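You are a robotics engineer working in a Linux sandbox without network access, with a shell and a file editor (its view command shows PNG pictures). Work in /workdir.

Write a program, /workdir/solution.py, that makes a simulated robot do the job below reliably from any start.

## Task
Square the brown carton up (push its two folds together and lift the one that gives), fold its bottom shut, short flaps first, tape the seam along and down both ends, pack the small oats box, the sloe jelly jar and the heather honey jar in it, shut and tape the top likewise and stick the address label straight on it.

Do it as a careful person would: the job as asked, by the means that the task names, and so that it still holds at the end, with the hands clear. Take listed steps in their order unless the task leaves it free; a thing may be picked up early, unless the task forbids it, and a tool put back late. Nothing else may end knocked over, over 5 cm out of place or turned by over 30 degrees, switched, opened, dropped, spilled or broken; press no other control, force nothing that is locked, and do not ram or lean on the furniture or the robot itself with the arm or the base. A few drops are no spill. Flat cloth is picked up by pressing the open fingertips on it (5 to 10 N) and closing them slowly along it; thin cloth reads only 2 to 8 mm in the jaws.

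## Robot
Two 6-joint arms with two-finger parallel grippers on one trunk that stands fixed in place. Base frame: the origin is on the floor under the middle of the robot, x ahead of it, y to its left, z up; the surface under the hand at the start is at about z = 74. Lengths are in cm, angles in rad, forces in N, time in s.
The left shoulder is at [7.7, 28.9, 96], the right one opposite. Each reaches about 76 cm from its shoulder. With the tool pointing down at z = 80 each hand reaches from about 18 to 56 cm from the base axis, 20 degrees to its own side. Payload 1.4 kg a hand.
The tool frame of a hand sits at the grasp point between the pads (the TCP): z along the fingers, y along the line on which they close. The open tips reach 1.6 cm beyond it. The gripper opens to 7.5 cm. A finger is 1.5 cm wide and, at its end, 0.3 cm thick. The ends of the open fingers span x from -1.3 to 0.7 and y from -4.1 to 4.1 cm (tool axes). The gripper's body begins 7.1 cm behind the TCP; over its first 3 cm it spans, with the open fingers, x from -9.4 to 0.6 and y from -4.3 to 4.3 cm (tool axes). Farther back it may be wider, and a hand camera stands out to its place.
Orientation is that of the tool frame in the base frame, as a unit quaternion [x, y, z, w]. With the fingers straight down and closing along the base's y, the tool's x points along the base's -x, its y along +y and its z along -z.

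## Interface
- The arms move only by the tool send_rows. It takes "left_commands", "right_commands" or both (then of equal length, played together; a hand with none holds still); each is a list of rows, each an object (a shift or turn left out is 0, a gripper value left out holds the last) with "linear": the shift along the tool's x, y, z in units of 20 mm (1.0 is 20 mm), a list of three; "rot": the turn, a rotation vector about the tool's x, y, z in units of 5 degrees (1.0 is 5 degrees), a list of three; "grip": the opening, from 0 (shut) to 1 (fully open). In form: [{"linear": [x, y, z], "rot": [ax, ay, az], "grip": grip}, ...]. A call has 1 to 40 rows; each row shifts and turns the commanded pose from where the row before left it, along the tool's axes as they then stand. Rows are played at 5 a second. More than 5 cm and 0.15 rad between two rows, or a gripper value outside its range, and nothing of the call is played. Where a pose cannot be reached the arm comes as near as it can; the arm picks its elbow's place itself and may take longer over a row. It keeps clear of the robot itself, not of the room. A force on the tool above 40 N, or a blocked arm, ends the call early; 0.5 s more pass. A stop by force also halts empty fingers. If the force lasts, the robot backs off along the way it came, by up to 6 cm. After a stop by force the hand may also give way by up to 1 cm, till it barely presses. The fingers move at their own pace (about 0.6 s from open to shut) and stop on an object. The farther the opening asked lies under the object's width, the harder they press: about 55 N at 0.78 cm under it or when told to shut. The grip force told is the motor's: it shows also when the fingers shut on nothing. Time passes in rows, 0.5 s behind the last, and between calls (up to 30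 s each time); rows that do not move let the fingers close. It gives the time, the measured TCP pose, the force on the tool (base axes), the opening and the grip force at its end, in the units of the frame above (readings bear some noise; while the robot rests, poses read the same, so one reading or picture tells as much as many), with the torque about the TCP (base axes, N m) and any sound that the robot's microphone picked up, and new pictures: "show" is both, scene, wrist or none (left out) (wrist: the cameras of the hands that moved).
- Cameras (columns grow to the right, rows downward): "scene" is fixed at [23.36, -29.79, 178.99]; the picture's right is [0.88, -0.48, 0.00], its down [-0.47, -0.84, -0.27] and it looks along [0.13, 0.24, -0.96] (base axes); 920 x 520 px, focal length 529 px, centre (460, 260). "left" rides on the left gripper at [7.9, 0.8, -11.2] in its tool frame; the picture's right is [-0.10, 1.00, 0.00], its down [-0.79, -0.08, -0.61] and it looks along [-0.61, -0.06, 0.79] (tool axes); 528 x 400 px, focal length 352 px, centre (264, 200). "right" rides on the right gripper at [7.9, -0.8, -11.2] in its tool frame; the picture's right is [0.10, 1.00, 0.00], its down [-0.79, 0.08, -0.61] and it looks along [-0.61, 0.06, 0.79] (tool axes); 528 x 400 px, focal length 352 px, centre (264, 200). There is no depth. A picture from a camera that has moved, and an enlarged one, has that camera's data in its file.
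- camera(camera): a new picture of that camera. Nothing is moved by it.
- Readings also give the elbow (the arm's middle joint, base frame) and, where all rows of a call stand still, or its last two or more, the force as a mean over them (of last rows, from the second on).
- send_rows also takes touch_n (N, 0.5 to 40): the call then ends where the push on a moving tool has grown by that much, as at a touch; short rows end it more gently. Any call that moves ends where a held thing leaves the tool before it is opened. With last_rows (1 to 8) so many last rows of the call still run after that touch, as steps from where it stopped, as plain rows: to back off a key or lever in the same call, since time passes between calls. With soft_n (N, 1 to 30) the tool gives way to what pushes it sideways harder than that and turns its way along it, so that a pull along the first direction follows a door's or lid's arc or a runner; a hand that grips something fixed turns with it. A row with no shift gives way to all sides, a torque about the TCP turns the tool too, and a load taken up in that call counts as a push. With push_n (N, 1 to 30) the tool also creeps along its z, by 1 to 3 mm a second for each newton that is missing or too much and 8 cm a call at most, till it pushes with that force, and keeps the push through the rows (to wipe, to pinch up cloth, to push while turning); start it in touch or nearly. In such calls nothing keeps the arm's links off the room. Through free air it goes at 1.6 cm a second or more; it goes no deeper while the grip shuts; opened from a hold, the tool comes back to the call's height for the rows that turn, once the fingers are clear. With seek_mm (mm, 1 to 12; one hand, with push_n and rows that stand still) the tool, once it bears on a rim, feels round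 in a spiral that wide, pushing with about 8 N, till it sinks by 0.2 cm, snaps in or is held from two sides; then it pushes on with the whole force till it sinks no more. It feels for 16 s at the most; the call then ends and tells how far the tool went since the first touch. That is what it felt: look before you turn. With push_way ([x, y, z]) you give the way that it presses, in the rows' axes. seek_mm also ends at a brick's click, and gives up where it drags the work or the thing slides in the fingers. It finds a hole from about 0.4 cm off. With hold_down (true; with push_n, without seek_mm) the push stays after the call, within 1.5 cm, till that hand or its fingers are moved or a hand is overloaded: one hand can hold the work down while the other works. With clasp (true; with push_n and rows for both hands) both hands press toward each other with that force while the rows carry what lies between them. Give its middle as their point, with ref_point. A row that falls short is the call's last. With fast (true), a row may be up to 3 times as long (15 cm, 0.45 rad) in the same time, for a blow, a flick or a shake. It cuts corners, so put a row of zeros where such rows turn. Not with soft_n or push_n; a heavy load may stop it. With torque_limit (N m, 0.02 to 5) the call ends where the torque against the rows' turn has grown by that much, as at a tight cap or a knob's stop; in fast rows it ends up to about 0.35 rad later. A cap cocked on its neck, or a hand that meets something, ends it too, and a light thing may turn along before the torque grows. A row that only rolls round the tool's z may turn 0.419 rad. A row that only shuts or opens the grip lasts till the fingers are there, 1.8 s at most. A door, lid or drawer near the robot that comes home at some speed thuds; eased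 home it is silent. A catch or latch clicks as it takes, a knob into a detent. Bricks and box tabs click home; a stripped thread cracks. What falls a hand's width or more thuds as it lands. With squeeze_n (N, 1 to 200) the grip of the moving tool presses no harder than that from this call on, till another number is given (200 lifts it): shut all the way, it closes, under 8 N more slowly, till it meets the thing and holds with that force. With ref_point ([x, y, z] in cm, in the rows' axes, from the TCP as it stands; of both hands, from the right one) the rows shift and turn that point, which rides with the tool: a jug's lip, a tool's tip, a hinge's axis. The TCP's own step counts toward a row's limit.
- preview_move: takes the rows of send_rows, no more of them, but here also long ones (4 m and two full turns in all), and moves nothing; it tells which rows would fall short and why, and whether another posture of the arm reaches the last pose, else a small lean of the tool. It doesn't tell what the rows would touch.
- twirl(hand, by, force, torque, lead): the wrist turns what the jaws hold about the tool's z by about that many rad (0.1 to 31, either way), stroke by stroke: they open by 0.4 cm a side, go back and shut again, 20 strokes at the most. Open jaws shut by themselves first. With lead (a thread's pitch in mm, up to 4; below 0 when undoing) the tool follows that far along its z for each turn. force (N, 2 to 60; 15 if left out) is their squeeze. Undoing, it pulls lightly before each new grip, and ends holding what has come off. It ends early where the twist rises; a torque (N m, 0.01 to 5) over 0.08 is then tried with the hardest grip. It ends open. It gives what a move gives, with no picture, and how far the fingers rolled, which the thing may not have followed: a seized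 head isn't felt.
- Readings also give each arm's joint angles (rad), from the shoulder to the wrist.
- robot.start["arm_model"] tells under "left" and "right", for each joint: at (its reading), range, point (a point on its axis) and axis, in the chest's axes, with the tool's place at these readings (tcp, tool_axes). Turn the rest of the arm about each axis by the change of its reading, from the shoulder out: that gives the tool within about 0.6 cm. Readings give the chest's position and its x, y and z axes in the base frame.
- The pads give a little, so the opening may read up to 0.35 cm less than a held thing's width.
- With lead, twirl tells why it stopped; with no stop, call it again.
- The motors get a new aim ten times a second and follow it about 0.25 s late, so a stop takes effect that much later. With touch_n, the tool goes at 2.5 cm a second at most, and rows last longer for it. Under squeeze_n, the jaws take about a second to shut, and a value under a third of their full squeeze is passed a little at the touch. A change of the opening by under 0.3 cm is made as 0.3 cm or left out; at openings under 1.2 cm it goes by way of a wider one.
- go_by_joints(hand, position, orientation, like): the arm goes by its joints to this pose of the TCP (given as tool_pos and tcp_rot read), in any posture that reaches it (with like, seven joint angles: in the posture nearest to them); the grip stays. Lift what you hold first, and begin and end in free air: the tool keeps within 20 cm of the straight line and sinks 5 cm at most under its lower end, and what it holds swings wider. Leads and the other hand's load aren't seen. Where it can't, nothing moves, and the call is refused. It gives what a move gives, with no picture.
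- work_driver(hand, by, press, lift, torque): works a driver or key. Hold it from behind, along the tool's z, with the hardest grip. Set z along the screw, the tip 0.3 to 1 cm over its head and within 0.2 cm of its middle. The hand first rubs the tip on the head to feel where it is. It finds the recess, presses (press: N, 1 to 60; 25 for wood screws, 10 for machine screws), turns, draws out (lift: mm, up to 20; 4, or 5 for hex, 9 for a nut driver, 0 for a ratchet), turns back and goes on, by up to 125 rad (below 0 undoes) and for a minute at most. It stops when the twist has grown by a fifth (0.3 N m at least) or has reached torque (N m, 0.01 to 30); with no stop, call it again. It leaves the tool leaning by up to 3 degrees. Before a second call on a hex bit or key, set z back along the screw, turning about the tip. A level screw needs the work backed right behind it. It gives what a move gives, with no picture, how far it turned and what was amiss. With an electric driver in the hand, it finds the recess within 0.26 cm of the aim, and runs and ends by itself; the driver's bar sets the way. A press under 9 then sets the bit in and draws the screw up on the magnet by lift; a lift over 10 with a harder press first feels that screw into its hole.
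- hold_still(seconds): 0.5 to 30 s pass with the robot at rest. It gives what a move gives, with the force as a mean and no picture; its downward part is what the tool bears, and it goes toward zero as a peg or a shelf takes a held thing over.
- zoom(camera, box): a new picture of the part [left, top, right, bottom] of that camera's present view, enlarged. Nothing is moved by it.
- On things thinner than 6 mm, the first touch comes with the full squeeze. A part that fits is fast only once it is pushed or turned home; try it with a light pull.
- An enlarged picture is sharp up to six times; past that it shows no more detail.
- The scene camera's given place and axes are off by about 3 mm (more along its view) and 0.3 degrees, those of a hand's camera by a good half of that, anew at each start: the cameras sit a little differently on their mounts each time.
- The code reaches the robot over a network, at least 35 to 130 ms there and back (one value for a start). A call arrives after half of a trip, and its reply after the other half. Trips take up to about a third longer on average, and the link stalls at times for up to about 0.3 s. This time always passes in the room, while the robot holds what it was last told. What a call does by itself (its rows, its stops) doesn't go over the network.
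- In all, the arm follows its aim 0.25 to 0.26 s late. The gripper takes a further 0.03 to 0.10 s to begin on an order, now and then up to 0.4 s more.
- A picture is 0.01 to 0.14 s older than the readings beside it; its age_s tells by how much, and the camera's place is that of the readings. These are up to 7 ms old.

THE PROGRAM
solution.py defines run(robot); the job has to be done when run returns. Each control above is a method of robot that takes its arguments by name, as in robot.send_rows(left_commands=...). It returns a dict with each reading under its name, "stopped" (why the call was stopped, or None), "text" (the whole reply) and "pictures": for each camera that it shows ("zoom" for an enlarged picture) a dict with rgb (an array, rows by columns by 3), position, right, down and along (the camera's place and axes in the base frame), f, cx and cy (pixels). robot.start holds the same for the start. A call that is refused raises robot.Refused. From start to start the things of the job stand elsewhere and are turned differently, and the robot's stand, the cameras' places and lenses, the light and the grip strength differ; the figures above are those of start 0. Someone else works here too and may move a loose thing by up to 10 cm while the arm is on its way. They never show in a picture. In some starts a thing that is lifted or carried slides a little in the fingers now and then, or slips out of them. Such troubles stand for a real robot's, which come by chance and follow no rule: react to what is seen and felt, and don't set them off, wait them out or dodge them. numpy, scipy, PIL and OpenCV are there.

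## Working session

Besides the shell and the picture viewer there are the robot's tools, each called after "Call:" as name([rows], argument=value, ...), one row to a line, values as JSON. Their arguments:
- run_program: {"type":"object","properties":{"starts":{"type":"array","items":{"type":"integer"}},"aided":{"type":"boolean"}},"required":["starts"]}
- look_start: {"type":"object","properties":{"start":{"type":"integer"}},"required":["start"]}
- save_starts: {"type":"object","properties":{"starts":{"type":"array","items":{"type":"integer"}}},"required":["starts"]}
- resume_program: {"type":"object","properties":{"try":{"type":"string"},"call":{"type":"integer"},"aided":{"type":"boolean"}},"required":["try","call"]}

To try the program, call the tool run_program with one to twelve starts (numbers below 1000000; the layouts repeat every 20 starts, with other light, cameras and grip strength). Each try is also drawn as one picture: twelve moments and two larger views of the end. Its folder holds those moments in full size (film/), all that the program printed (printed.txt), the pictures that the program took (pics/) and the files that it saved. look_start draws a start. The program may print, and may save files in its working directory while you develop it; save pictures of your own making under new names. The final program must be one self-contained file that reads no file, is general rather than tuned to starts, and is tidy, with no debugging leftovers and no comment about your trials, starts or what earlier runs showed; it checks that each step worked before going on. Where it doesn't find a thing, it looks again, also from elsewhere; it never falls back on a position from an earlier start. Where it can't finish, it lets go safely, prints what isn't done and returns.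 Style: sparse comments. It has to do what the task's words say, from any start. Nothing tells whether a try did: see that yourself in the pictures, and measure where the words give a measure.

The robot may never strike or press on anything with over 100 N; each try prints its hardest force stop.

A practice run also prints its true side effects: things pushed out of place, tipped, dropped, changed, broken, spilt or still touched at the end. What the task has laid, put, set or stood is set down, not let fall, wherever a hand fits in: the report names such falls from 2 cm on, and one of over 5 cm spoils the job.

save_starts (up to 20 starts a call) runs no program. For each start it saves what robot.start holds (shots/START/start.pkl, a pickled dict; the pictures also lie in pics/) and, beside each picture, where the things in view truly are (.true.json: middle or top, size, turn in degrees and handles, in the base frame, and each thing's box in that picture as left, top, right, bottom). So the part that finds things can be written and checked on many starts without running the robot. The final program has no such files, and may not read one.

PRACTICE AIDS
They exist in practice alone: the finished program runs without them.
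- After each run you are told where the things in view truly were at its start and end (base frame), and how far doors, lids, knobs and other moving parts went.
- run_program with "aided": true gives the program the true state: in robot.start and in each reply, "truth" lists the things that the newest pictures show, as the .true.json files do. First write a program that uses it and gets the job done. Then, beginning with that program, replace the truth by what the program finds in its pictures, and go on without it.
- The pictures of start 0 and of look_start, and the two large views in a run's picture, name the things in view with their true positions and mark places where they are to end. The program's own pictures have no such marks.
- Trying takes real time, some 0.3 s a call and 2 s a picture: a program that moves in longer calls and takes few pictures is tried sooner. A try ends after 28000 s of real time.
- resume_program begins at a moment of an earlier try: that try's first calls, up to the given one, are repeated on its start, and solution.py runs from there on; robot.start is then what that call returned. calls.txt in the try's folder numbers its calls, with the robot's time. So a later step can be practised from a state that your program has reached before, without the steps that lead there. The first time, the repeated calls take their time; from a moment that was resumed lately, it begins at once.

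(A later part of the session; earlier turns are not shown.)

```bash
cd /workdir/dev; cat job.py body.py rig.py
```

```text
# ---------------------------------------------------------------- getting about

OTHER = {"left": "right", "right": "left"}


def joint_path(hand, way, step=3.0):
    qs = [np.clip(solve(hand, T)[0], LOW, HIGH) for T in way]
    path = [chain(hand, qs[0])[0]]
    for a, b in zip(qs, qs[1:]):
        n = max(1, math.ceil(np.abs(b - a) @ (30, 30, 22, 14, 10, 7) / step))
        path += [chain(hand, a + (b - a) * (i + 1) / n)[0] for i in range(n)]
    return path


def backed(T, by, up=0.0):
    return pose(T[:3, 3] - by * T[:3, 2] + up * Z, T[:3, :3])


def pick(hand, variants, blocks, enough=2.0, **how):
    """Of (cost, poses, ...) variants, the one with the best of room and cost, after its room."""
    best = -99.0, -99.0, variants[0]
    for variant in sorted(variants, key=lambda v: v[0]):
        room = enough
        for T in variant[1]:
            if room - variant[0] <= best[0]:
                break
            room = min(room, margin(hand, T, blocks, **how))
        if room - variant[0] > best[0]:
            best = room - variant[0], room, variant
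    return best[1:]


class Mover(Rig):
    """Finds ways for the hands round what stands on the table."""

    def __init__(self, robot):
        super().__init__(robot)
        self.things, self.carton, self.held = {}, None, dict.fromkeys(SIDE)
        self.load, self.weight = {h: () for h in SIDE}, {h: () for h in SIDE}

    def around(self, *skip):
        return [b for name, parts in self.things.items() if name not in skip for b in parts]

    def cloud(self, hand, T=None):
        return balls(hand, self.at(hand) if T is None else T, self.width(hand), self.load[hand])

    def bearing(self, hand, T, *loads):
        return pushing(hand, T, *self.weight[hand], *loads) if self.weight[hand] or loads else T

    def route(self, hand, goal, opening, other):
        start, blocks = self.at(hand), self.around() + (self.carton.blocks() if self.carton else [])
        room = lambda T: margin(hand, T, blocks, opening, self.load[hand], other=other)
        ends = room(start), room(goal)

        def lack(way, worst):
            most = -9.0
            for T in joint_path(hand, [start] + way)[1:-1]:
                far = [gap(T, E)[0] + 6 * gap(T, E)[1] for E in (start, goal)]
                most = max(most, min(2.0, *(e - 0.3 + 0.25 * d for e, d in zip(ends, far))) - room(T))
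                if most >= worst:
                    break
            return most

        def ways():
            yield [goal]
            off = lambda T, back, up: ease(hand, backed(T, back, up), spare=0.1)
            steps = (3, 3), (0, 6), (7, 0), (6, 8), (0, 14), (8, 18)
            for one, two in sorted(((p, q) for p in steps for q in steps), key=lambda pq: sum(pq[0] + pq[1])):
                yield [off(start, *one), off(goal, *two), goal]
            luck = np.random.default_rng(0)
            for _ in range(120):
                q = (solve(hand, start)[0] + solve(hand, goal)[0]) / 2 + luck.normal(0, 0.4, 6) - vec(0.1, 0.3, 0, 0, 0, 0)
                one, two = (steps[i] for i in luck.integers(0, 4, 2))
                yield [off(start, *one), chain(hand, np.clip(q, LOW + 0.15, HIGH - 0.15))[0], off(goal, *two), goal]
        best = 99.0, None
        for way in ways():
            short = lack(way, best[0])
            if short < best[0]:
                best = short, way
            if short <= 0:
                break
        return best

    def travel(self, left=None, right=None, grips=None, speed=24.0, tries=2, **options):
        """Takes one hand or both through free air."""
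        goals = {h: T for h, T in (("left", left), ("right", right)) if T is not None}
        grips = grips or {}
        for h in self.adrift & set(goals):
            self.anchor(h, self.bearing(h, ease(h, self.at(h))))
        wide = {h: max(self.width(h), grips.get(h) or 0) for h in goals}
        plans = []
        for order in [list(goals), list(goals)[::-1]][:len(goals)]:
            at, plan = {h: self.at(h) for h in SIDE}, {}
            for h in order:
                plan[h] = self.route(h, goals[h], wide[h], self.cloud(OTHER[h], at[OTHER[h]]))
                at[h] = goals[h]
            plans.append((max(short for short, _ in plan.values()), {h: way for h, (_, way) in plan.items()}))
            if plans[-1][0] <= 0:
                break
        short, ways = min(plans, key=lambda p: p[0])
        if short > 0: print('   ! tight way', round(short,1), *[(h,min((why(h,T,self.around()+(self.carton.blocks() if self.carton else []),wide[h],self.load[h],other=self.cloud(OTHER[h])) for T in joint_path(h,[self.at(h)]+w)),key=lambda t:float(t.split(':')[1]))) for h,w in ways.items()])  #D
        paths = {h: self.by_joints(h, [self.at(h)] + way, speed) for h, way in ways.items()}
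        together = len(paths) == 2 and all(
            between(*(self.cloud(h, p[min(i, len(p) - 1)]) for h, p in paths.items())) > 1.5 for i in range(max(map(len, paths.values()))))
        for part in [paths] if together else [{h: p} for h, p in paths.items()]:
            if not self.play({h: [self.bearing(h, T) for T in p] for h, p in part.items()}, grips, **options):
                if tries == 1:
                    raise Amiss("a way was out of reach")
                return self.travel(left, right, grips, speed, tries - 1, **options)

    def rise(self, by=6.0, hands=SIDE):
        self.move(**{h: self.bearing(h, ease(h, backed(self.at(h), 0, by))) for h in hands}, speed=10)


STIFF = vec(80, 80, 80, 10, 10, 10)
YIELD = 8.2  # an arm that lies much farther off its aim counts as blocked


def tip(p, R, at=TIP):
    """Tool pose that has its point `at` on p."""
    return pose(np.asarray(p, float) - R @ at, R)


def pushing(hand, T, *loads):
    """The aim that brings the soft arm to T while it exerts these (force, tool point) loads."""
    q = solve(hand, T)[0]
    here, near = chain(hand, q)[0], [chain(hand, q + 1e-4 * d)[0] for d in np.eye(6)]
    torque = np.zeros(6)
    for load in loads:
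        force, at = load if isinstance(load, tuple) else (load, TIP)
        torque += [(apply(N, at) - apply(here, at)) @ force / 1e-2 for N in near]
    bent = lambda share: chain(hand, np.clip(q + share * torque / STIFF, LOW + 0.02, HIGH - 0.02))[0]
    return bent(YIELD / max(YIELD, gap(here, bent(1))[0]))


# ---------------------------------------------------------------- room to move

FINGER = vec((-0.3, 0.15, 1.2, 0.4), (-0.3, 0.3, 0.0, 0.6), (-1.8, 0.3, -0.4, 0.6), (-0.2, 0.6, -1.8, 0.8), (-2.2, 0.6, -2.2, 0.8),
             (-4.2, 0.7, -2.4, 0.8), (-0.6, 1.2, -4.0, 1.2), (-3.4, 1.2, -4.4, 1.2), (-6.2, 1.2, -4.2, 1.2),
             (-0.9, 1.6, -6.0, 1.6), (-4.4, 1.6, -6.0, 1.6), (-7.9, 1.6, -6.0, 1.6))
PALM = vec(*[(x, y, -7.9, 1.3) for x in (-8.4, -4.4, -0.4) for y in (-3.3, 0, 3.3)],
           *[(-4.4, 0, z, 3.0) for z in (-10.5, -13.5, -16.7)], (1.5, 0, -12.5, 1.5), (5, 0, -13, 1.5), (8.6, 0, -12.1, 2.2))
TIPS, LINKS = 10, 15


def balls(hand, T, opening=0.0, load=(), joints=None):
    """Rows of centre and radius: the fingertips first, then the hand, what it holds, and the arm."""
    one = FINGER + vec(0, opening / 2, 0, 0)
    local = np.vstack([np.stack([one, one * vec(1, -1, 1, 1)], 1).reshape(-1, 4), PALM, np.reshape(load, (-1, 4))])
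    shoulder, elbow, wrist, motor = joints or chain(hand, solve(hand, T)[0])[1]
    arm = np.vstack([motor, (wrist + apply(T, (-OFFSET, 0, -HAND))) / 2, np.linspace(wrist, elbow, 6), np.linspace(elbow, shoulder, 7)])
    return np.column_stack([np.vstack([apply(T, local[:, :3]), arm]), np.r_[local[:, 3], [3.6] * 8, [4.1] * 6, 5.5]])


def block(T, size, rounding=0.0):
    return inv(T), np.asarray(size, float) / 2 - rounding, rounding


def clearance(cloud, blocks):
    least = 99.0
    for back, half, rounding in blocks:
        d = np.abs(apply(back, cloud[:, :3])) - half
        least = min(least, (np.linalg.norm(np.maximum(d, 0), axis=1) + np.minimum(d.max(1), 0) - cloud[:, 3]).min() - rounding)
    return least


def apart(one, other):
    return (np.linalg.norm(one[:, None, :3] - other[:, :3], axis=2) - one[:, None, 3] - other[:, 3]).min()


def between(one, other):
    """Room between the two arms, whose links the robot keeps farther apart than its hands."""
    return apart(*(cloud + np.outer(cloud[:, 3] > 3.5, (0, 0, 0, 0.9)) for cloud in (one, other))) - 1.0


BODY = pose((-4, 0, 55.4)), vec(40, 80, 60)
STAND, MAST = block(pose((-4, 0, 56.5)), (44.4, 87.2, 60)), block(pose((-3, 0, 120)), (22, 26, 80))


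def margin(hand, T, blocks=(), opening=0.0, load=(), worked=(), other=None):
    """Least room in cm to the joints' ends, the robot, the table and the blocks; the fingertips may touch `worked`."""
    q, room = solve(hand, T)
    if room < -0.02:
        return 30 * room
    joints = chain(hand, q)[1]
    cloud = balls(hand, T, opening, load, joints)
    return min(30 * room, clearance(cloud[:-7], [STAND, MAST, *blocks]), apart(cloud[:-12], cloud[-7:]),
               1.0 + (cloud[TIPS:, 2] - cloud[TIPS:, 3]).min() - TABLE, 1.0 + clearance(cloud[TIPS:], worked),
               99 if other is None else between(cloud, other))


# ---------------------------------------------------------------- the carton

LONG, SHORT, BOARD, FLAP = 11.0, 7.5, 0.35, 7.5
HINGE = {"front": 5.08, "back": 5.08, "left": 4.62, "right": 4.62}


class Carton:
    """Its frame has x along the front wall, y from there inward and z toward the end that is worked on."""

    def __init__(self, T, angle=math.pi / 2, flaps=None, lower=None):
        self.T, self.angle = T, angle
        self.flaps = dict(flaps or dict.fromkeys(HINGE, 0.0))
        self.lower = dict(lower or dict.fromkeys(HINGE, 0.0))
        self.a, self.b, self.u, self.o = T[:3].T

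    def but(self, T=None, angle=None, **flaps):
        return Carton(self.T if T is None else T, self.angle if angle is None else angle, {**self.flaps, **flaps}, self.lower)

    def wall(self, name):
        """Middle of the wall's inner face, the way along it, its inward normal and half its length."""
        s = self.a * math.cos(self.angle) + self.b * math.sin(self.angle)
        m = np.cross(s, self.u)
        return {"front": (self.o - SHORT * s, self.a, self.b, LONG), "back": (self.o + SHORT * s, self.a, -self.b, LONG),
                "left": (self.o - LONG * self.a, s, m, SHORT), "right": (self.o + LONG * self.a, s, -m, SHORT)}[name]

    def panels(self):
        """Frame (x along, y toward the free edge, z outward) and size of each wall and flap."""
        found = {}
        for name, h in HINGE.items():
            middle, along, inward, half = self.wall(name)
            parts = {name: (middle, self.u, -inward, 2 * h)}
            for key, up, f in ((name + " flap", self.u, self.flaps[name]), (name + " lower", -self.u, self.lower[name])):
                way = up * math.cos(f) + inward * math.sin(f)
                parts[key] = middle + h * up + FLAP / 2 * way, way, up * math.sin(f) - inward * math.cos(f), FLAP
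            for key, (p, way, out, width) in parts.items():
                found[key] = pose(p + BOARD / 2 * out, np.column_stack([along, way, out])), vec(2 * half, width, BOARD)
        return found

    def blocks(self, *skip):
        return [block(*panel) for name, panel in self.panels().items() if name not in skip]

    def cloud(self):
        grid = vec(*[(x, y, 0) for x in np.linspace(-0.5, 0.5, 6) for y in (-0.5, 0, 0.5)])
        points = np.vstack([apply(T, grid * size) for T, size in self.panels().values()])
        return np.column_stack([points, np.full(len(points), 0.2)])


def level(way):
    way = unit(np.asarray(way) * [1, 1, 0])
    return way, np.cross(Z, way)


def heading(angle):
    return vec(math.cos(angle), math.sin(angle), 0)


def azimuth(way):
    return math.atan2(way[1], way[0])


def lying(front, yaw, angle):
    """The carton on its front wall, whose middle is over this spot, with its bottom toward the robot."""
    a, n = level(heading(yaw))
    o = vec(front[0], front[1], TABLE + BOARD) + SHORT * (a * math.cos(angle) + Z * math.sin(angle))
    return Carton(pose(o, np.column_stack([a, Z, -n])), angle)


def standing(spot, yaw, height, angle=math.pi / 2):
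    return Carton(pose((spot[0], spot[1], TABLE + height), turn(Z, yaw)), angle)


# ---------------------------------------------------------------- motion

DOWN = axes(-Z, x=-X)
OPENING = 7.5
FELL_SHORT = re.compile(r"(left|right) hand out of reach.*?row (\d+).*?short by ([\d.]+) cm")


class Failed(Exception):
    """The job can't be finished."""


class Amiss(Exception):
    """A step went wrong and may be tried anew."""


def rows(path, opening):
    grip = {} if opening is None else {"grip": float(np.clip(opening / OPENING, 0, 1))}
    steps = [inv(A) @ B for A, B in zip(path, path[1:])]
    return [{"linear": (step[:3, 3] / 2).tolist(), "rot": (rotvec(step[:3, :3]) / rad(5)).tolist(), **grip} for step in steps]


class Rig:
    """Keeps both arms' commanded poses and turns waypoints into rows."""

    def __init__(self, robot):
        self.robot, self.last = robot, robot.start
        SKEW.update(dict.fromkeys(SIDE, AS_READ))
        self.aim, self.adrift = {h: self.at(h) for h in SIDE}, set()

    def reading(self, hand):
        return pose(self.last[hand + "_tool_pos"], Rotation.from_quat(self.last[hand + "_tcp_rot"]).as_matrix())

    def at(self, hand):
        return as_true(hand, self.reading(hand))

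    def force(self, hand):  #D
        return vec(*self.last[hand + "_contact_force"])  #D

    def miss(self, hand, goal):
        """The way from the fingertips to where they would be in this pose."""
        return apply(goal, TIP) - apply(self.at(hand), TIP)

    def width(self, hand):
        return self.last[hand + "_width"]

    def play(self, paths, grips=None, spare=2, **options):
        """Plays one pose a row for each hand, and goes on after a row that falls only a little short. Tells whether it got to the end."""
        n = max(len(p) for p in paths.values())
        paths = {h: [self.aim[h]] + [ease(h, T, spare=0.015) for T in list(p) + [p[-1]] * (n - len(p))] for h, p in paths.items()}
        paths = {h: [as_read(h, T) for T in p] for h, p in paths.items()}
        parts = [max(math.ceil(max(np.divide(gap(p[i], p[i + 1]), (4.95, 0.149))) + 1e-9) for p in paths.values()) for i in range(n)]
        paths = {h: p[:1] + [blend(p[i], p[i + 1], (k + 1) / m) for i, m in enumerate(parts) for k in range(m)] for h, p in paths.items()}
        done = 0
        while done < sum(parts):
            call = {h + "_commands": rows(path[done:done + 41], (grips or {}).get(h)) for h, path in paths.items()}
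            self.last = self.robot.send_rows(**call, **options)
            short = {h: (int(row), float(cm)) for h, row, cm in FELL_SHORT.findall(self.last["text"]) if h in paths}
            done = min(sum(parts), done + min((row for row, _ in short.values()), default=40))
            for h, (_, cm) in short.items():
                paths[h][done] = blend(paths[h][done], paths[h][done - 1], min(1, cm / (gap(*paths[h][done - 1:done + 1])[0] + 0.3)))
            self.aim.update({h: as_true(h, path[done]) for h, path in paths.items()})
            self.adrift |= set(short)
            if short or self.last["stopped"]: print('   ! stop', self.last['time'], str(self.last["stopped"] or '')[:110], [l[:5]+l[55:170] for l in self.last['text'].split('\n') if 'reach' in l or 'leant' in l][:1])  #D
            if 'heard' in self.last['text']: print('   ~', [l for l in self.last['text'].split('\n') if 'heard' in l])  #D
            if "commanded pose is now the measured one" in self.last["text"]:
                self.aim, self.adrift = {h: self.at(h) for h in SIDE}, set()
            if self.last["stopped"]:
                raise Amiss(self.last["stopped"])
            if short:
                if not spare or max(cm for _, cm in short.values()) > 0.8:
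                    return False
                return done == sum(parts) or self.play({h: [as_true(h, T) for T in p[done + 1:]] for h, p in paths.items()}, grips, spare - 1, **options)
        return True

    def anchor(self, hand, T):
        """Sets the commanded pose anew, in free air: after a row has fallen short it is known only roughly."""
        read = as_read(hand, T)
        try:
            self.last = self.robot.go_by_joints(hand=hand, position=read[:3, 3].tolist(), like=list(self.last[hand + "_joint angles"]),
                                                orientation=Rotation.from_matrix(read[:3, :3]).as_quat().tolist())
        except self.robot.Refused:
            print('   ! anchor refused')  #D
            return
        print('   anchored', hand, round(gap(self.at(hand), T)[0], 1), self.last['stopped'])  #D
        if self.last["stopped"]:
            self.aim = {h: self.at(h) for h in SIDE}
            raise Amiss(self.last["stopped"])
        self.aim[hand] = T
        self.adrift.discard(hand)

    def move(self, left=None, right=None, speed=15.0, spin=0.6, grips=None, rest=0, **options):
        """Straight moves through waypoints; with both hands, their legs are played together."""
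        ways = {h: [w] if np.ndim(w) == 2 else list(w) for h, w in (("left", left), ("right", right)) if w is not None}
        legs = max(len(w) for w in ways.values())
        paths, at = {h: [] for h in ways}, dict(self.aim)
        for k in range(legs):
            to = {h: w[min(k, len(w) - 1)] for h, w in ways.items()}
            n = max(max(gap(at[h], to[h])[0] / min(speed / 5, 4.9), gap(at[h], to[h])[1] / min(spin / 5, 0.147)) for h in ways)
            n = max(1, math.ceil(n - 1e-6))
            for h in ways:
                paths[h] += [blend(at[h], to[h], (i + 1) / n) for i in range(n)]
            at.update(to)
        for h in paths:
            paths[h] += [paths[h][-1]] * rest
        return self.play(paths, grips, **options)

    def go(self, hand, way, grip=None, **options):
        return self.move(**{hand: way}, grips={hand: grip}, **options)

    def by_joints(self, hand, way, speed):
        """Rows that follow the joints' straight way through the waypoints."""
        qs = [np.clip(solve(hand, T)[0], LOW, HIGH) for T in way]
        fine = [blend(way[0], chain(hand, qs[0])[0], s) for s in np.linspace(0, 1, 21)]
        fine += [chain(hand, a + (b - a) * s)[0] for a, b in zip(qs, qs[1:]) for s in np.linspace(0, 1, 101)]
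        path, at = [], way[0]
        for T, after in zip(fine, fine[1:]):
            d, a = gap(at, after)
            if d > speed / 5 or a > 0.14:
                path.append(T)
                at = T
        return path + [fine[-1]]

    def jaws(self, hand, opening, **options):
        return self.play({hand: [self.aim[hand]] * 2}, {hand: opening}, **options)

    def shift(self, hand, by, **options):
        return self.go(hand, pose(by) @ self.aim[hand], **options)

    def settle(self, hand, goal, tries=2, within=0.2):
        """Takes up the lag of the soft joints."""
        for _ in range(tries):
            here = self.at(hand)
            d, a = gap(here, goal)
            if d < within and a < 0.02:
                break
            aim = self.aim[hand]
            self.go(hand, pose(aim[:3, 3] + goal[:3, 3] - here[:3, 3], goal[:3, :3] @ here[:3, :3].T @ aim[:3, :3]))

    def picture(self, camera, box=None):
        if box is None:
            return self.robot.camera(camera=camera)["pictures"][camera]
        return self.robot.zoom(camera=camera, box=[int(round(b)) for b in box])["pictures"]["zoom"]


def project(pic, p):
    d = np.asarray(p, float) - pic["position"]
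    depth = d @ pic["along"]
    return np.stack([pic["cx"] + pic["f"] * (d @ pic["right"]) / depth, pic["cy"] + pic["f"] * (d @ pic["down"]) / depth], -1)


def ray(pic, uv):
    uv = np.asarray(uv, float)
    return (pic["along"] + (uv[..., :1] - pic["cx"]) / pic["f"] * pic["right"] + (uv[..., 1:] - pic["cy"]) / pic["f"] * pic["down"])


def on_level(pic, uv, z):
    d = ray(pic, uv)
    return pic["position"] + d * (z - pic["position"][2]) / d[..., 2:]


def mount(hand):
    s = SIDE[hand]
    return vec(7.9, 0.8 * s, -11.2), axes(vec(-0.61, -0.06 * s, 0.79), x=vec(-0.10 * s, 1, 0))
```

```bash
cd /workdir/dev; cat s_tape.py s_pack.py dbg.py off.py
```

```text
# ---------------------------------------------------------------- taping

def gun_at(p, way, slope):
    """The gun with its roller at p; its handle leans by `slope` the way that it goes."""
    u, v = -Z * math.cos(rad(slope)) - way * math.sin(rad(slope)), Z * math.sin(rad(slope)) - way * math.cos(rad(slope))
    return tip(p, np.column_stack([u, v, np.cross(u, v)]), ROLLER)


class Taper(Carrier):
    cradle = None

    def wielding(self, gun, force=0 * Z):
        hold = self.held["right"][1]
        roller = apply(inv(hold), ROLLER)
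        return self.bearing("right", ease("right", gun @ hold, roller), (force, roller))

    def take_gun(self):
        """Where the wrist can't turn as far as the handle lies, the jaws turn the gun the rest of the way."""
        about = lambda k: pose(GRIP[:3, 3], turn(Z, rad(k)) @ GRIP[:3, :3])
        self.take("right", "gun", [(abs(k) / 12, about(k)) for k in range(0, 29, 4)], GRIP)
        found = self.taken @ inv(GRIP)
        if self.cradle is None or gap(found, self.cradle)[0] > 2.5:
            self.cradle = found

    def put_gun(self):
        self.put("right", (*self.cradle[:2, 3], azimuth(self.cradle[:3, 0])))

    def roll(self, *steps, mend=0.3):
        """Takes the roller through (along, up, slope, force along, force up) steps."""
        c = self.carton
        self.go("right", [self.wielding(gun_at(c.o + a * c.a + u * c.u + self.aside * c.b, -c.a, slope), fa * c.a + fu * c.u) for a, u, slope, fa, fu in steps], speed=4)
        roller = apply(inv(c.T) @ self.at("right") @ inv(self.held["right"][1]), ROLLER)
        self.aside = np.clip(self.aside - mend * roller[1], -1.5, 1.5)
        self.report_gun(roller)  #D
        return roller

    def stroke(self):
        """Tapes up the right end and along the seam, while the left hand holds the carton till the tape does.
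        Pressed against the end, the roller runs over the corner by itself; the left hand leans against it, or the carton would tip."""
        c, top, end = self.carton, HINGE["front"] + BOARD + WHEEL, LONG + BOARD + WHEEL
        low, self.aside = top - WHEEL - (5.8 if c.o[2] > TABLE + 9 else 5.3), 0.0
        self.travel(right=ease("right", gun_at(c.o + (end + 6) * c.a + low * c.u, -c.a, -8) @ self.held["right"][1]))
        slid = self.check_hold("right")
        if slid is None or slid > 3.5:
            raise Amiss("the gun has slipped in the jaws")
        self.carton = self.glance(loose=1.0, bend=0.02) or c
        roller = self.roll((end + 2, low, -8, 0, 0), mend=0.6)
        if math.dist(roller, (end + 2, 0, low)) > 4:
            raise Amiss("the gun is caught")
        low += np.clip(low - roller[2], 0, 0.8)
        self.go("left", pushing("left", self.pressing, 3.5 * c.a - HOLD * Z), speed=6)
        wall = self.roll((end, low, -8, -5, 0), (end, top - 2.4, -8, -5, 0.5))[0]
        for up in np.arange(top - 1.6, top + 3, 0.7):
            along, _, height = self.roll((end, up, -6, -4.2, 0.5))
            if along < wall - 1.0 and height > top - 1.5:
                break
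        top = np.clip(height, top - 1.2, top + 0.4)
        self.roll((min(along, 10), top, -3, -1, -5), (4, top, 5, -1, -6))
        self.lift_off("left")
        self.park("left")
        self.roll((-8, top, 5, -0.3, -6))
        self.roll((-8, top + 4, 3, 0, 0), (-8, top + 12, 0, 0, 0))

    def taped(self):
        """Whether tape lies down the right end and along the top."""
        c, top = self.carton, HINGE["front"] + BOARD
        views, found = self.views_of(c.o + 5 * c.a, 36), []
        for normal, places in ((c.a, [(LONG + BOARD, top - d) for d in (1, 2, 3)]), (c.u, [(a, top) for a in range(-5, 10, 2)])):
            for a, u in places:
                points = c.o + a * c.a + u * c.u + np.outer((-1.2, 1.2, -5, 5), c.b)
                steps = []
                for view in views:
                    uv, facing = project(view.pic, points), unit(view.eye - points[0]) @ normal
                    if facing > 0.18 and view.clear(uv, (points - view.eye) @ view.pic["along"]).all():
                        warm, gloss = (view.read(layer, uv) @ (0.5, 0.5, -0.5, -0.5) for layer in ("warm", "light"))
                        steps.append(abs(warm) + max(0, gloss))
                found.append(max(steps, default=np.nan))
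        print('   tape', np.round(found, 1))  #D
        return np.sum(np.less(found[:3], 0.13)) < 2 and np.sum(np.less(found[3:], 0.13)) < 2


# ---------------------------------------------------------------- turning the carton

SLIGHT = 0.3


def spinning_hands(carton, spot, by, blocks):
    """Two fingertips that turn the carton from opposite walls as they take it to the spot. For a slight turn they clasp it."""
    states = [carton.but(pose(carton.o + s * (vec(*spot[:2], carton.o[2]) - carton.o), turn(Z, s * by) @ carton.T[:3, :3])) for s in np.linspace(0, 1, 7)]
    plans = []
    for walls in itertools.permutations(HINGE, 2):
        if ACROSS[walls[0]] != walls[1]:
            continue
        rooms, ways = [], {}
        for hand, name in zip(SIDE, walls):
            variants = []
            for roll, tilt, lean in itertools.product((1, -1), (0.2, 0.45, 0.7), (0, 0.45, -0.45)):
                way = []
                for c in states:
                    middle, _, inward, half = c.wall(name)
                    along = np.cross(inward, Z)
                    p = middle + (abs(by) > SLIGHT) * math.copysign(half - 2, by) * along + 2.8 * Z - BOARD * inward
                    way.append((touching(p, axes(tilt * inward + lean * along - Z, x=roll * along), inward), inward))
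                cramped = max(0, 1.2 - margin(hand, way[0][0], worked=carton.blocks()))
                variants.append((tilt + abs(lean) + cramped, [T for T, _ in way[::2]], way))
            room, (cost, _, ways[hand]) = pick(hand, variants, blocks)
            rooms.append(room - cost)
        rooms += [between(balls("left", A), balls("right", B)) - 1.5 for (A, _), (B, _) in zip(*ways.values())]
        plans.append((min(rooms), ways, states[-1]))
    return max(plans, key=lambda plan: plan[0])


def tumbled(carton, spot, s):
    """The carton part of the way through a quarter turn that takes its top away from the robot and its middle to the spot."""
    local = apply(inv(carton.T), carton.cloud()[:, :3])
    middle = (local.min(0) + local.max(0)) / 2
    yaw = turn(Z, s * wrap(FACING - azimuth(carton.a)))
    at = (1 - s) * apply(carton.T, middle) + s * vec(*spot, 0)
    c = carton.but(tip(at, yaw @ turn(carton.a, -s * math.pi / 2) @ carton.T[:3, :3], middle))
    return c.but(pose((TABLE + BOARD / 2 - c.cloud()[:, 2].min()) * Z) @ c.T)


def clasping_hands(carton, spot, blocks):
    """Fingertips on the end walls, which hold only with their broad edge. They turn with the carton as far as they can."""
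    parts = np.linspace(0, 1, 7)
    states, pivot = [tumbled(carton, spot, s) for s in parts], (0, -1.5, -1.2) if carton.u[2] > 0.5 else (0, 0, 2.4)
    plans = []
    for sweep in (90, 75, 60):
        rooms, ways = [], {}
        for hand in SIDE:
            variants = []
            for slope, first, roll in itertools.product((47, 41, 55), range(10, 86, 10), (1, -1)):
                way = []
                for c, s in zip(states, parts):
                    inward, down = SIDE[hand] * c.a, turn(c.a, rad(first - min(sweep, 90 * s))) @ -Z
                    R = axes(math.cos(rad(slope)) * inward + math.sin(rad(slope)) * down, x=roll * np.cross(inward, down))
                    way.append(touching(apply(c.T, pivot) - (LONG + BOARD) * inward, R, inward))
                cramped = max(0, 1.6 - min(margin(hand, way[k], worked=states[k].blocks()) for k in (0, 6)))
                variants.append((abs(slope - 49) / 20 + abs(first - sweep / 2) / 150 + cramped, way, way))
            room, (cost, _, ways[hand]) = pick(hand, variants, blocks, 2.5)
            rooms.append(room - cost)
        plans.append((min(rooms) + sweep / 25, ways, states))
        print('   clasp', sweep, np.round(rooms, 1))  #D
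        if min(rooms) > 1.4:
            break
    return max(plans, key=lambda plan: plan[0])[1:]


class Turner(Taper):
    def tumble(self, spot):
        ways, states = clasping_hands(self.carton, spot, self.around())
        off = lambda h, k, up=0: ease(h, pose(up * Z - 2.5 * SIDE[h] * states[k].a) @ ways[h][k])
        hold = lambda h, k, up, lift: pushing(h, ease(h, backed(ways[h][k], 0, up)), 9 * SIDE[h] * states[k].a + lift * Z)
        self.approach(**{h: off(h, 0, 2) for h in SIDE}, grips=SHUT)
        self.move(**{h: [off(h, 0), ways[h][0], hold(h, 0, 0, 0)] for h in SIDE}, speed=7)
        if PEEK: self.peek()  #D
        self.maybe = [states[-1], self.carton]
        self.move(**{h: [hold(h, k, 1.6, 0.7) for k in range(6)] for h in SIDE}, speed=8, spin=0.4)
        if PEEK: self.peek()  #D
        self.move(**{h: hold(h, 6, -0.6, -1) for h in SIDE}, speed=5)
        if PEEK: self.peek()  #D
        self.move(**{h: [backed(ways[h][6], 0, -0.3), off(h, 6), off(h, 6, 3)] for h in SIDE}, speed=7)
        self.carton = states[-1]
        self.park()

    def spin(self, spot, by):
        """Turns the carton by this angle, or by the part of it that the hands have room for."""
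        plans = []
        for part in (1, 0.75, 0.55, 0.35):
            plans.append((*spinning_hands(self.carton, spot, part * by, self.around()), 0.8 if abs(part * by) > SLIGHT else 6.0))
            if plans[-1][0] > 0.3 or abs(part * by) <= SLIGHT:
                break
        room, ways, after, squeeze = max(plans, key=lambda plan: plan[0])
        print('   spin', round(deg(by)), part, round(room, 1))  #D
        self.approach(**{h: ease(h, pose(4 * Z - 2 * way[0][1]) @ way[0][0]) for h, way in ways.items()}, grips=SHUT)
        self.move(**{h: [pose(-2 * way[0][1]) @ way[0][0]] + [pushing(h, T, squeeze * inward) for T, inward in way] for h, way in ways.items()}, speed=8)
        self.move(**{h: [way[-1][0]] + [ease(h, pose(up * Z - 2.5 * way[-1][1]) @ way[-1][0]) for up in (0, 5)] for h, way in ways.items()}, speed=10)
        self.look(after, loose=3.0, bend=0.02)


# ---------------------------------------------------------------- packing

BERTHS = {"oats": (1.5, 4.2), "sloe": (6.6, -3.4), "honey": (-0.4, -3.4)}
FLOOR = -4.5


def stowing(carton, name, blocks):
    """For the best holds that get the thing to its berth: the cost, and the berth with the lean that keeps the hand off the flaps."""
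    (a, b), found = BERTHS[name], []
    for tilt in (0, -8, -16, -24, -32):
        variants, hold = [], holding(name, tilt)
        for lean in (6, 9, 12, 15, 18):
            berth = carton.T @ pose((a, b, FLOOR + GOODS[name][1] / 2 * math.sin(rad(lean))), turn(X, math.copysign(rad(lean), b)))
            variants.append((lean / 60, [berth @ pose(d * Z) @ hold for d in (0, 3, 6)], berth))
        room, (cost, _, berth) = pick("left", variants, blocks + carton.blocks(), opening=5.0)
        found.append((abs(tilt) / 90 + cost + 1 - room, hold, berth))
    return [f for f in found if f[0] < min(f[0] for f in found) + 0.4]


def any_hold(name, rolls=None):
    rolls = rolls or ((0, 8, -8) if name == "oats" else (0, 8, -8, 15, -15))
    return [(abs(tilt) / 40 + abs(roll) / 10, holding(name, tilt, roll)) for tilt in (0, -16, 16, -32, 30, -45) for roll in rolls]


class Packer(Turner):
    def in_way(self, name, x, swept, carton):
        """By how much a thing at x lacks room: from the carton's way, or for the hand that is to pack it."""
        lack = 1.5 - clearance(swept, [block(*part) for part in lay(x, LOOKS[name][3])])
        if lack > 0:
            return lack
        holds = [(cost, hold) for cost, hold, _ in self.holds[name]]
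        return 1.0 - self.grasp("left", name, x, holds, self.around(name) + carton.blocks())[0]

    def fetch(self, name, cramped):
        """Draws a box that lies too far off to where the hand has more room to take it, if there is such a place."""
        x, blocks = self.places[name], self.around(name) + self.carton.blocks()
        ways = []
        for far, k in itertools.product(np.arange(6, 25, 1.5), np.radians(np.arange(140, 221, 10))):
            places = [x + s * far * heading(k) for s in np.linspace(0, 1, 4)]
            room = min(clearance(np.column_stack([apply(on_table(p), OATS[:, :3]), OATS[:, 3]]), blocks) for p in places[1:])
            if room > 0:
                ways.append((min(room, self.grasp("left", name, places[-1], any_hold(name, [0]), blocks)[0]) - far / 30, places))
        room, places = max(ways, key=lambda way: way[0], default=(cramped, None))
        if room < cramped + 0.7:
            return False
        out = unit(places[0] - places[-1])
        hook = out * (1.2 + min(GOODS[name][:2] / 2 / np.abs(turn(Z, -x[2]) @ out + 1e-6)[:2])) + (TABLE + GOODS[name][2] - 0.3) * Z
        variants = [(tilt / 30, [tip(p * [1, 1, 0] + hook, turn(Z, rad(yaw)) @ turn(Y, -rad(tilt)) @ DOWN @ turn(Z, rad(roll))) for p in places])
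                    for yaw in range(-60, 31, 10) for tilt in (40, 50, 56, 62, 68) for roll in (90, -90)]
        room, (_, way) = pick("left", variants, blocks)
        print('   fetch', places[-1], max(w[0] for w in ways), round(room, 1), way[0][:3,:3].round(2).tolist())  #D
        self.travel(left=ease("left", backed(way[0], 0, 3)), grips=SHUT)
        self.settle("left", ease("left", backed(way[0], 0, 3)), tries=1)
        self.slide("left", way, 4.5)
        self.find(name, "left", places[-1])
        return True

    def make_room(self, flat):
        """Sets goods aside that are in the way of the work, or where they could not be packed from."""
        carton = standing(self.dock, FACING, UPRIGHT).but(left=-0.5, right=-0.5)
        self.holds = {name: stowing(carton, name, self.fixed()) for name in GOODS}
        swept = [flat.but(blend(self.carton.T, flat.T, s)).cloud() for s in (0.3, 0.65, 1)] if flat is not self.carton else []
        swept += [balls("left", opening_hands(flat, self.fixed(), self.edge)[1])[:-LINKS]]
        swept += [vec((*p, TABLE + 4, 15)) for p in (self.bench, self.dock, (self.bench + flat.wall("front")[0][:2]) / 2)]
        swept = np.vstack(swept)
        waiting = list(GOODS)
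        while waiting:
            grasps = {name: self.grasp("left", name, self.places[name], any_hold(name), self.around(name) + self.carton.blocks()) for name in waiting}
            name = max(waiting, key=lambda name: min(1.0, grasps[name][0]) + self.places[name][1] / 100)
            waiting.remove(name)
            x, (room, _, hold) = self.places[name], grasps[name]
            if self.in_way(name, x, swept, carton) <= 0:
                continue
            places = [vec(*p) for p in itertools.product(np.arange(max(22, self.edge + 5), 62, 2.5), np.arange(5, self.end - 4, 2.5))]
            if room < -0.3 and name == "oats" and self.fetch(name, room):
                return False
            for p in sorted(places, key=lambda p: math.dist(p, x[:2]) + math.dist(p, (34, 24))):
                if clearance(vec((*p, TABLE + 3, 7.0)), self.around(name) + self.carton.blocks()) < 0:
                    continue
                turns = [vec(*p, k) for k in np.radians(np.arange(-180, 180, 20))]
                room, (_, _, goal) = pick("left", [(abs(solve("left", on_table(t) @ hold)[0][5]), [on_table(t) @ hold], t) for t in turns], self.around(name), opening=OPENING)
                if room > 1 and self.in_way(name, goal, swept, carton) <= 0:
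                    print('   move', name, x, goal)  #D
                    self.take("left", name, [(0, hold)])
                    self.put("left", goal)
                    break
            else: print('   ! no place for', name)  #D
        return True

    def stow(self, name):
        options = stowing(self.carton, name, self.around(name))
        self.take("left", name, [(cost, hold) for cost, hold, _ in options])
        cost, hold, berth = next(o for o in options if o[1] is self.held["left"][1])
        berth = inv(self.carton.T) @ berth
        down = lambda shift, hold: [ease("left", self.carton.T @ pose(shift) @ berth @ pose(d * Z) @ hold, inv(hold)[:3, 3]) for d in (18.5, 14, 10, 7, 3, 0)]
        self.travel(left=down(0 * Z, hold)[0])
        print('   stow', name, round(cost, 1))  #D
        for a, b in ((0, 0), (-0.8, 0.6), (0.8, 0.6), (-1.5, -0.6)):
            self.check_hold("left")
            self.look(hands=["right"], loose=1.0, bend=0.02)
            way = down(vec(a, b * np.sign(berth[1, 3]), 0), self.held["left"][1])
            self.go("left", [self.bearing("left", W) for W in way[:4]], speed=8)
            for now, then in zip(way[3:], way[4:]):
                self.settle("left", now, tries=1)
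                self.go("left", then @ inv(now) @ self.aim["left"], speed=5)
            self.shift("left", -0.7 * Z, speed=4)
            short = self.at("left")[2, 3] - way[-1][2, 3]
            print('   short of the floor', round(short, 2), self.miss('left', way[-1]))  #D
            if PEEK: self.peek()  #D
            if short < 1.0:
                self.go("left", self.at("left"), grip=self.width("left") + 1.3, rest=2)
                self.unload("left")
                return self.go("left", way[-2:0:-1], speed=10)
            self.go("left", [self.bearing("left", W) for W in way[-2::-1]], speed=10)
        raise Amiss(f"the {name} does not go down into the carton")


import pickle, os, builtins, traceback, time as _time
np.set_printoptions(precision=2, suppress=True, linewidth=200, legacy='1.25')
QUIET = False
def print(*a, **k):
    with open('log.txt','a') as f: builtins.print(*a, **k, file=f)
say = builtins.print
def show(rig, tag, hands=('left','right')):
    if QUIET: return
    s = f"[{rig.last['time']:.1f}] {tag}"
    for h in hands:
        T, C = rig.at(h), rig.aim[h]
        s += f" | {h[0]} {np.round(T[:3,3],1)} e{np.round(T[:3,3]-C[:3,3],1)} r{deg(gap(T,C)[1]):.1f} F{np.round(rig.force(h)).astype(int)} w{rig.width(h):.2f}"
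    if rig.last['stopped']: s += ' STOP ' + rig.last['stopped'][:110]
    return print('  ',s)
    t = rig.last['text']
    for line in t.split('\n'):
        if not (line.startswith(('time','left_','right_','chest','left joints','right joints','stopped'))): s += ' // ' + line[:200]
    print(s)
LOG = []
def _pic(self, camera, box=None):
    r = self.robot.camera(camera=camera) if box is None else self.robot.zoom(camera=camera, box=[int(round(b)) for b in box])
    self._truth = r.get('truth') or []
    LOG.append({'cam':camera,'truth':self._truth,'left':self.at('left'),'right':self.at('right'),'aim':dict(self.aim),'last':{k:v for k,v in self.last.items() if k!='pictures'}})
    LOG[-1]['skew']=dict(SKEW); LOG[-1]['carton']=freeze(self.carton)
    return r['pictures'][camera if box is None else 'zoom']
Rig.picture = _pic
RESUME = None; TRIES = {}
class Counting:
    def __init__(s, robot, n=0):
        s.r, s.n, s.start, s.Refused = robot, n, robot.start, robot.Refused
    def __getattr__(s, name):
        f = getattr(s.r, name)
        def g(**k):
            out = f(**k); s.n += 1
            return out
        return g
def gun_true(g, guess):
    def res(x):
        R=Rotation.from_rotvec(x).as_matrix()@guess[:3,:3]
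        h=np.array(g['handles'][0]); c=np.array(g['centre'])
        half=np.abs(R[2])@vec(30.7,12.5,5.8)/2
        return np.r_[(R@vec(9.4,1.65,0)-(c-h))/0.1, wrap(math.atan2(R[1,0],R[0,0])-rad(g['yaw']))*57/0.4*math.hypot(R[0,0],R[1,0]), (deg(math.acos(np.clip(R[2,2],-1,1)))-g['tilt'])/0.4, (2*half-(g['foot_top_z'][1]-g['foot_top_z'][0]))/0.1]
    s=least_squares(res,np.zeros(3)+1e-3)
    return pose(g['handles'][0],Rotation.from_rotvec(s.x).as_matrix()@guess[:3,:3])
def carton_true(rig):
    """frame (a: left to right, b: front to back, c) and wall angle from the truth of the newest picture"""
    T = {t['name'][13:]:t for t in rig._truth if t['name'].startswith('brown carton')}
    th = [t['now'] if k != 'back wall' else 180-t['now'] for k,t in T.items() if k.endswith('wall')]
    def parts(x):
        a, b, c = Rotation.from_rotvec(x[3:6]).as_matrix().T; c = -c
        s = a*math.cos(x[6]) + b*math.sin(x[6]); m = a*math.sin(x[6]) - b*math.cos(x[6])
        W = {'front':(-7.5*s,-b,5.08),'back':(7.5*s,b,5.08),'left':(-11*a,-m,4.62),'right':(11*a,m,4.62)}
        out = []
        for k,t in T.items():
            w = k.split()
            if k == '': out.append(x[:3]+W['front'][0]+0.175*W['front'][1]-t['centre'])
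            elif k.endswith('wall'): out.append(x[:3]+W[w[0]][0]+0.175*W[w[0]][1]-t['centre'])
            elif k.endswith('flap'):
                up = c if w[1]=='top' else -c; o,nrm,h = W[w[0]]; f = rad(t['now'])
                out.append(x[:3]+o+h*up+3.8*(up*math.cos(f)-nrm*math.sin(f))+0.175*(nrm*math.cos(f)+up*math.sin(f))-t['centre'])
        return np.r_[np.concatenate(out), [10*(x[6]-rad(v)) for v in th]]
    best = min((least_squares(parts, np.r_[40,-20,82,r,1.3]) for r in Rotation.random(6,random_state=1).as_rotvec()), key=lambda s:s.cost)
    a, b, c = Rotation.from_rotvec(best.x[3:6]).as_matrix().T
    flaps = {k.split()[0][0].replace('b','k')+k.split()[1][0].upper():t['now'] for k,t in T.items() if k.endswith('flap')}
    if 0: print(f"   o{np.round(best.x[:3],1)} yaw{deg(math.atan2(a[1],a[0])):.0f} {np.round(-c,2) if abs(c[2])<0.999 else ''} th{deg(best.x[6]):.1f}", ' '.join(f'{k}={v:.0f}' for k,v in sorted(flaps.items(), key=lambda kv:kv[0][::-1]) if abs(v)>3.5))
    return best.x[:3], a, b, -c, best.x[6], flaps
def freeze(x):
    if isinstance(x, Carton): return ('CARTON', x.T, x.angle, x.flaps, x.lower)
    if isinstance(x, list) and x and isinstance(x[0], Carton): return [freeze(v) for v in x]
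    if isinstance(x, dict): return {k:freeze(v) for k,v in x.items() if k!='rgb'}
    return x
def thaw(x):
    if isinstance(x, tuple) and len(x)==5 and isinstance(x[0],str) and x[0]=='CARTON': return Carton(*x[1:])
    if isinstance(x, list) and x and isinstance(x[0], tuple) and isinstance(x[0][0], str): return [thaw(v) for v in x]
    if isinstance(x, dict): return {k:thaw(v) for k,v in x.items()}
    return x
def why(hand, T, blocks=(), opening=0.0, load=(), worked=(), other=None):
    q, room = solve(hand, T); joints = chain(hand, q)[1]; cloud = balls(hand, T, opening, load, joints)
    upper = np.column_stack([np.linspace(joints[0], joints[1], 8), [4.1] * 8])
    d = {'j%d'%np.argmin(np.minimum(q-LOW,HIGH-q)) if room>=np.minimum(q-LOW,HIGH-q).min()-1e-9 else 'reach':30*room, 'stand':clearance(cloud[:-7],[STAND,MAST]), 'self':apart(cloud[:-12],cloud[-7:]), 'worked':1+clearance(cloud[TIPS:],worked), 'other':99 if other is None else between(cloud,other),
         'table':1.0 + (cloud[TIPS:, 2] - cloud[TIPS:, 3]).min() - TABLE}
    for i,b in enumerate(blocks): d['b(%d,%d)'%tuple(inv(b[0])[:2,3])] = clearance(cloud,[b])
    k = min(d,key=d.get); return f'{k}:{d[k]:.1f}'


def true_carton(truth, guess):
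    class R: _truth = truth
    o,a,b,c,th,fl = carton_true(R)
    cands=[]
    for end,other,u in (('B','T',-c),('T','B',c)):
        for sa in (1,-1):
            bb=np.cross(u,sa*a); sb=np.sign(bb@b)
            names=dict(zip('lr',('left','right')[::sa])); names.update(zip('fk',('front','back')[::int(sb)]))
            cands.append(Carton(pose(o,np.column_stack([sa*a,bb,u])), th if sa*sb>0 else math.pi-th, {n:rad(fl.get(names_k+end,np.nan)) for n in HINGE for names_k in [[k for k,v in names.items() if v==n][0]]}, {n:rad(fl.get(k+other,np.nan)) for k,n in names.items()}))
    return min(cands,key=lambda k:gap(k.T,guess.T)[1])
def newest(n=3):
    return list({t['name']:t for l in LOG[-n:] if l['last']['time']==LOG[-1]['last']['time'] for t in l['truth']}.values())
def _report(self, c, shares, doubt):
    s=f"   look#{len(LOG)} {''.join((v.hand or 's')[0] for v in self.views)} {np.round(shares,2)} d{doubt:.2f}"
    T=newest()
    if c and sum(t['name'].startswith('brown carton') for t in T)>3:
        t=true_carton(T,c); F=lambda k:' '.join(f'{deg(v):.0f}' for v in k.flaps.values())
        s+=f" o{t.o.round(1)} yaw{deg(azimuth(t.a)):.0f} th{deg(t.angle):.0f} err{(c.o-t.o)[:2].round(1)} {deg(gap(c.T,t.T)[1]):.0f} th{deg(c.angle-t.angle):.0f} flaps {F(t)} / {F(c)}"
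        if max(abs(np.nan_to_num(v)-c.lower[k])*(v==v) for k,v in t.lower.items())>0.15: s+=' lower '+' '.join(f'{k[0]}{deg(v):.0f}' for k,v in t.lower.items())
    print(s)
NAMES={'label':'address label','sloe':'sloe jelly jar','honey':'heather honey jar','oats':'small oats box','gun':'red tape gun'}
def _thing(self, name, x, k):
    for t in newest():
        if t['name']==NAMES[name]:
            p=(t.get('handles') or [t['centre']])[0]
            print(f"   found {name} k{k} {spot.last:.2f} true{np.round(p,1)} yaw{t['yaw']} tilt{t['tilt']} err{(x[:2]-p[:2]).round(1)} {deg(wrap(x[2]-rad(t['yaw']+90*(name=='label')),math.pi*(1+(name=='gun'))))*(name not in('sloe','honey')):.0f}")
def _gun(self, roller):
    s=f"   roller {roller.round(1)}"
    if PEEK:
        self.picture('scene'); T=newest(1); g=[t for t in T if t['name']=='red tape gun']
        if g and sum(t['name'].startswith('brown carton') for t in T)>3:
            c=true_carton(T,self.carton); G=gun_true(g[0],self.at('right')@inv(self.held['right'][1]))
            s+=f" true {apply(inv(c.T)@G,ROLLER-2.9*Z).round(1)} carton {(inv(self.carton.T)@c.T)[:2,3].round(1)}"
    print(s)
def _peek(self):
    self.views_of(self.carton.o+8*Z,40,[]); self.picture('left'); self.picture('right'); t=true_carton(newest(),self.carton); B=inv(t.T)
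    print(f"   peek#{len(LOG)} o{t.o.round(1)} yaw{deg(azimuth(t.a)):.0f} u{t.u[:2].round(2)} th{deg(t.angle):.1f}",' '.join(f'{deg(v):.0f}' for v in t.flaps.values()),*[f"{h[0]}{apply(B@self.at(h),TIP).round(1)}" for h in SIDE])
Job.peek=_peek
PEEK=False
Job.report, Job.report_thing, Job.report_gun = _report, _thing, _gun
def ck(job, k):
    mem={n:v for n,v in job.__dict__.items() if n not in ('robot','_truth','views')}
    pickle.dump({'n':job.robot.n,'k':k,'skew':dict(SKEW),'mem':freeze(mem)}, open(f'ck_{k}.pkl','wb'))
def drive(robot, until=99):
    job = Job(Counting(robot, RESUME['n'] if RESUME else 0)) if not RESUME else Job.__new__(Job)
    if RESUME:
        job.__dict__.update(thaw(RESUME['mem'])); job.robot=Counting(robot, RESUME['n']); SKEW.update(RESUME['skew']); job.__dict__.setdefault('missed',[]); job.__dict__.setdefault('adrift',set()); job.__dict__.setdefault('creased',False); job.scene['rgb']=np.zeros((520,920,3),np.uint8)
    steps, t0 = job.steps(), _time.time()
    try:
        for k in range(RESUME['k'] if RESUME else 0, min(until,len(steps))):
            ck(job,k); print(f'-- ck {k} call {job.robot.n} real {_time.time()-t0:.0f}')
            job.attempt(*steps[k][1:], **TRIES)
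        k+=1; ck(job,k); say('reached', k)
    except Failed as e: say('FAILED', k, steps[k][0], e); print('FAILED',e)
    except Exception: say('CRASH', k, traceback.format_exc()[-700:])
    pickle.dump(LOG, open('log.pkl','wb'))
    return job
import glob,os,sys,pickle,time,json
SRC='kin rig body job see s_look s_open s_flaps s_carry s_tape s_pack s_label s_job dbg'.split()
exec(''.join(open(f'/workdir/dev/{f}.py').read() for f in SRC)); print=say
from PIL import Image
def load(f):
    p=json.load(open(f[:-4]+'.json')); p={k:(np.array(v) if isinstance(v,list) else v) for k,v in p.items()}
    p['rgb']=np.array(Image.open(f).convert('RGB')); return p
def save(im,name='z'): Image.fromarray(im).save(f'/workdir/pics/{name}.jpg',quality=88)
def rundir(r): return glob.glob('/workdir/runs/%s*'%(r if '_' in str(r) else '%03d_'%int(r)))[0]
def blank():
    j=Job.__new__(Job); j.things,j.places,j.held,j.missed={}, {}, dict.fromkeys(SIDE),[]; j.load,j.weight={h:() for h in SIDE},{h:() for h in SIDE}; return j
def layout(n):
    tr,edge,end=pickle.load(open('/workdir/dev/layouts.pkl','rb'))[n]
    j=blank(); j.edge,j.end=edge,end
    for k,x in tr.items():
        if k=='flat': j.carton=lying(x,x[2],rad(2))
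        else: j.note(k,x)
    return j
def at_ck(r,k):
    R=pickle.load(open(rundir(r)+f'/ck_{k}.pkl','rb')); j=blank(); j.__dict__.update(thaw(R['mem'])); SKEW.update(R['skew']); return j
def logged(r):
    d=rundir(r); L=pickle.load(open(d+'/log.pkl','rb'))
    fs=sorted(glob.glob(d+'/pics/*.png'),key=lambda f:int(os.path.basename(f).split('_')[0]))[-len(L):]
    return list(zip(fs,L))
def grid(ims,cols,w):
    h=int(w*ims[0].shape[0]/ims[0].shape[1]); ims=[cv2.resize(i,(w,h),interpolation=cv2.INTER_AREA) for i in ims]
    while len(ims)%cols: ims.append(0*ims[0])
    save(np.vstack([np.hstack(ims[i:i+cols]) for i in range(0,len(ims),cols)]))
def views_at(r, idx, j):
    LG=logged(r); out=[]
    for i in idx:
        f,l=LG[i-1]; SKEW.update(l['skew']); j.last=l['last']; out.append(j.view(l['cam'],pic=load(f)))
    return out
def overlay(view, parts, layer=None):
    im=view.pic['rgb'].copy() if layer is None else np.repeat((255*getattr(view,layer)).astype(np.uint8)[...,None],3,2)
    im=np.ascontiguousarray(im); _,_,uv,_,_=view.outline(*boxes(parts))
    for p in uv: cv2.circle(im,(int(p[0]),int(p[1])),2,(0,255,0),-1)
    return cv2.resize(im,(528,400)) if im.shape[1]==528 else cv2.resize(im[:,116:804],(528,400))
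```

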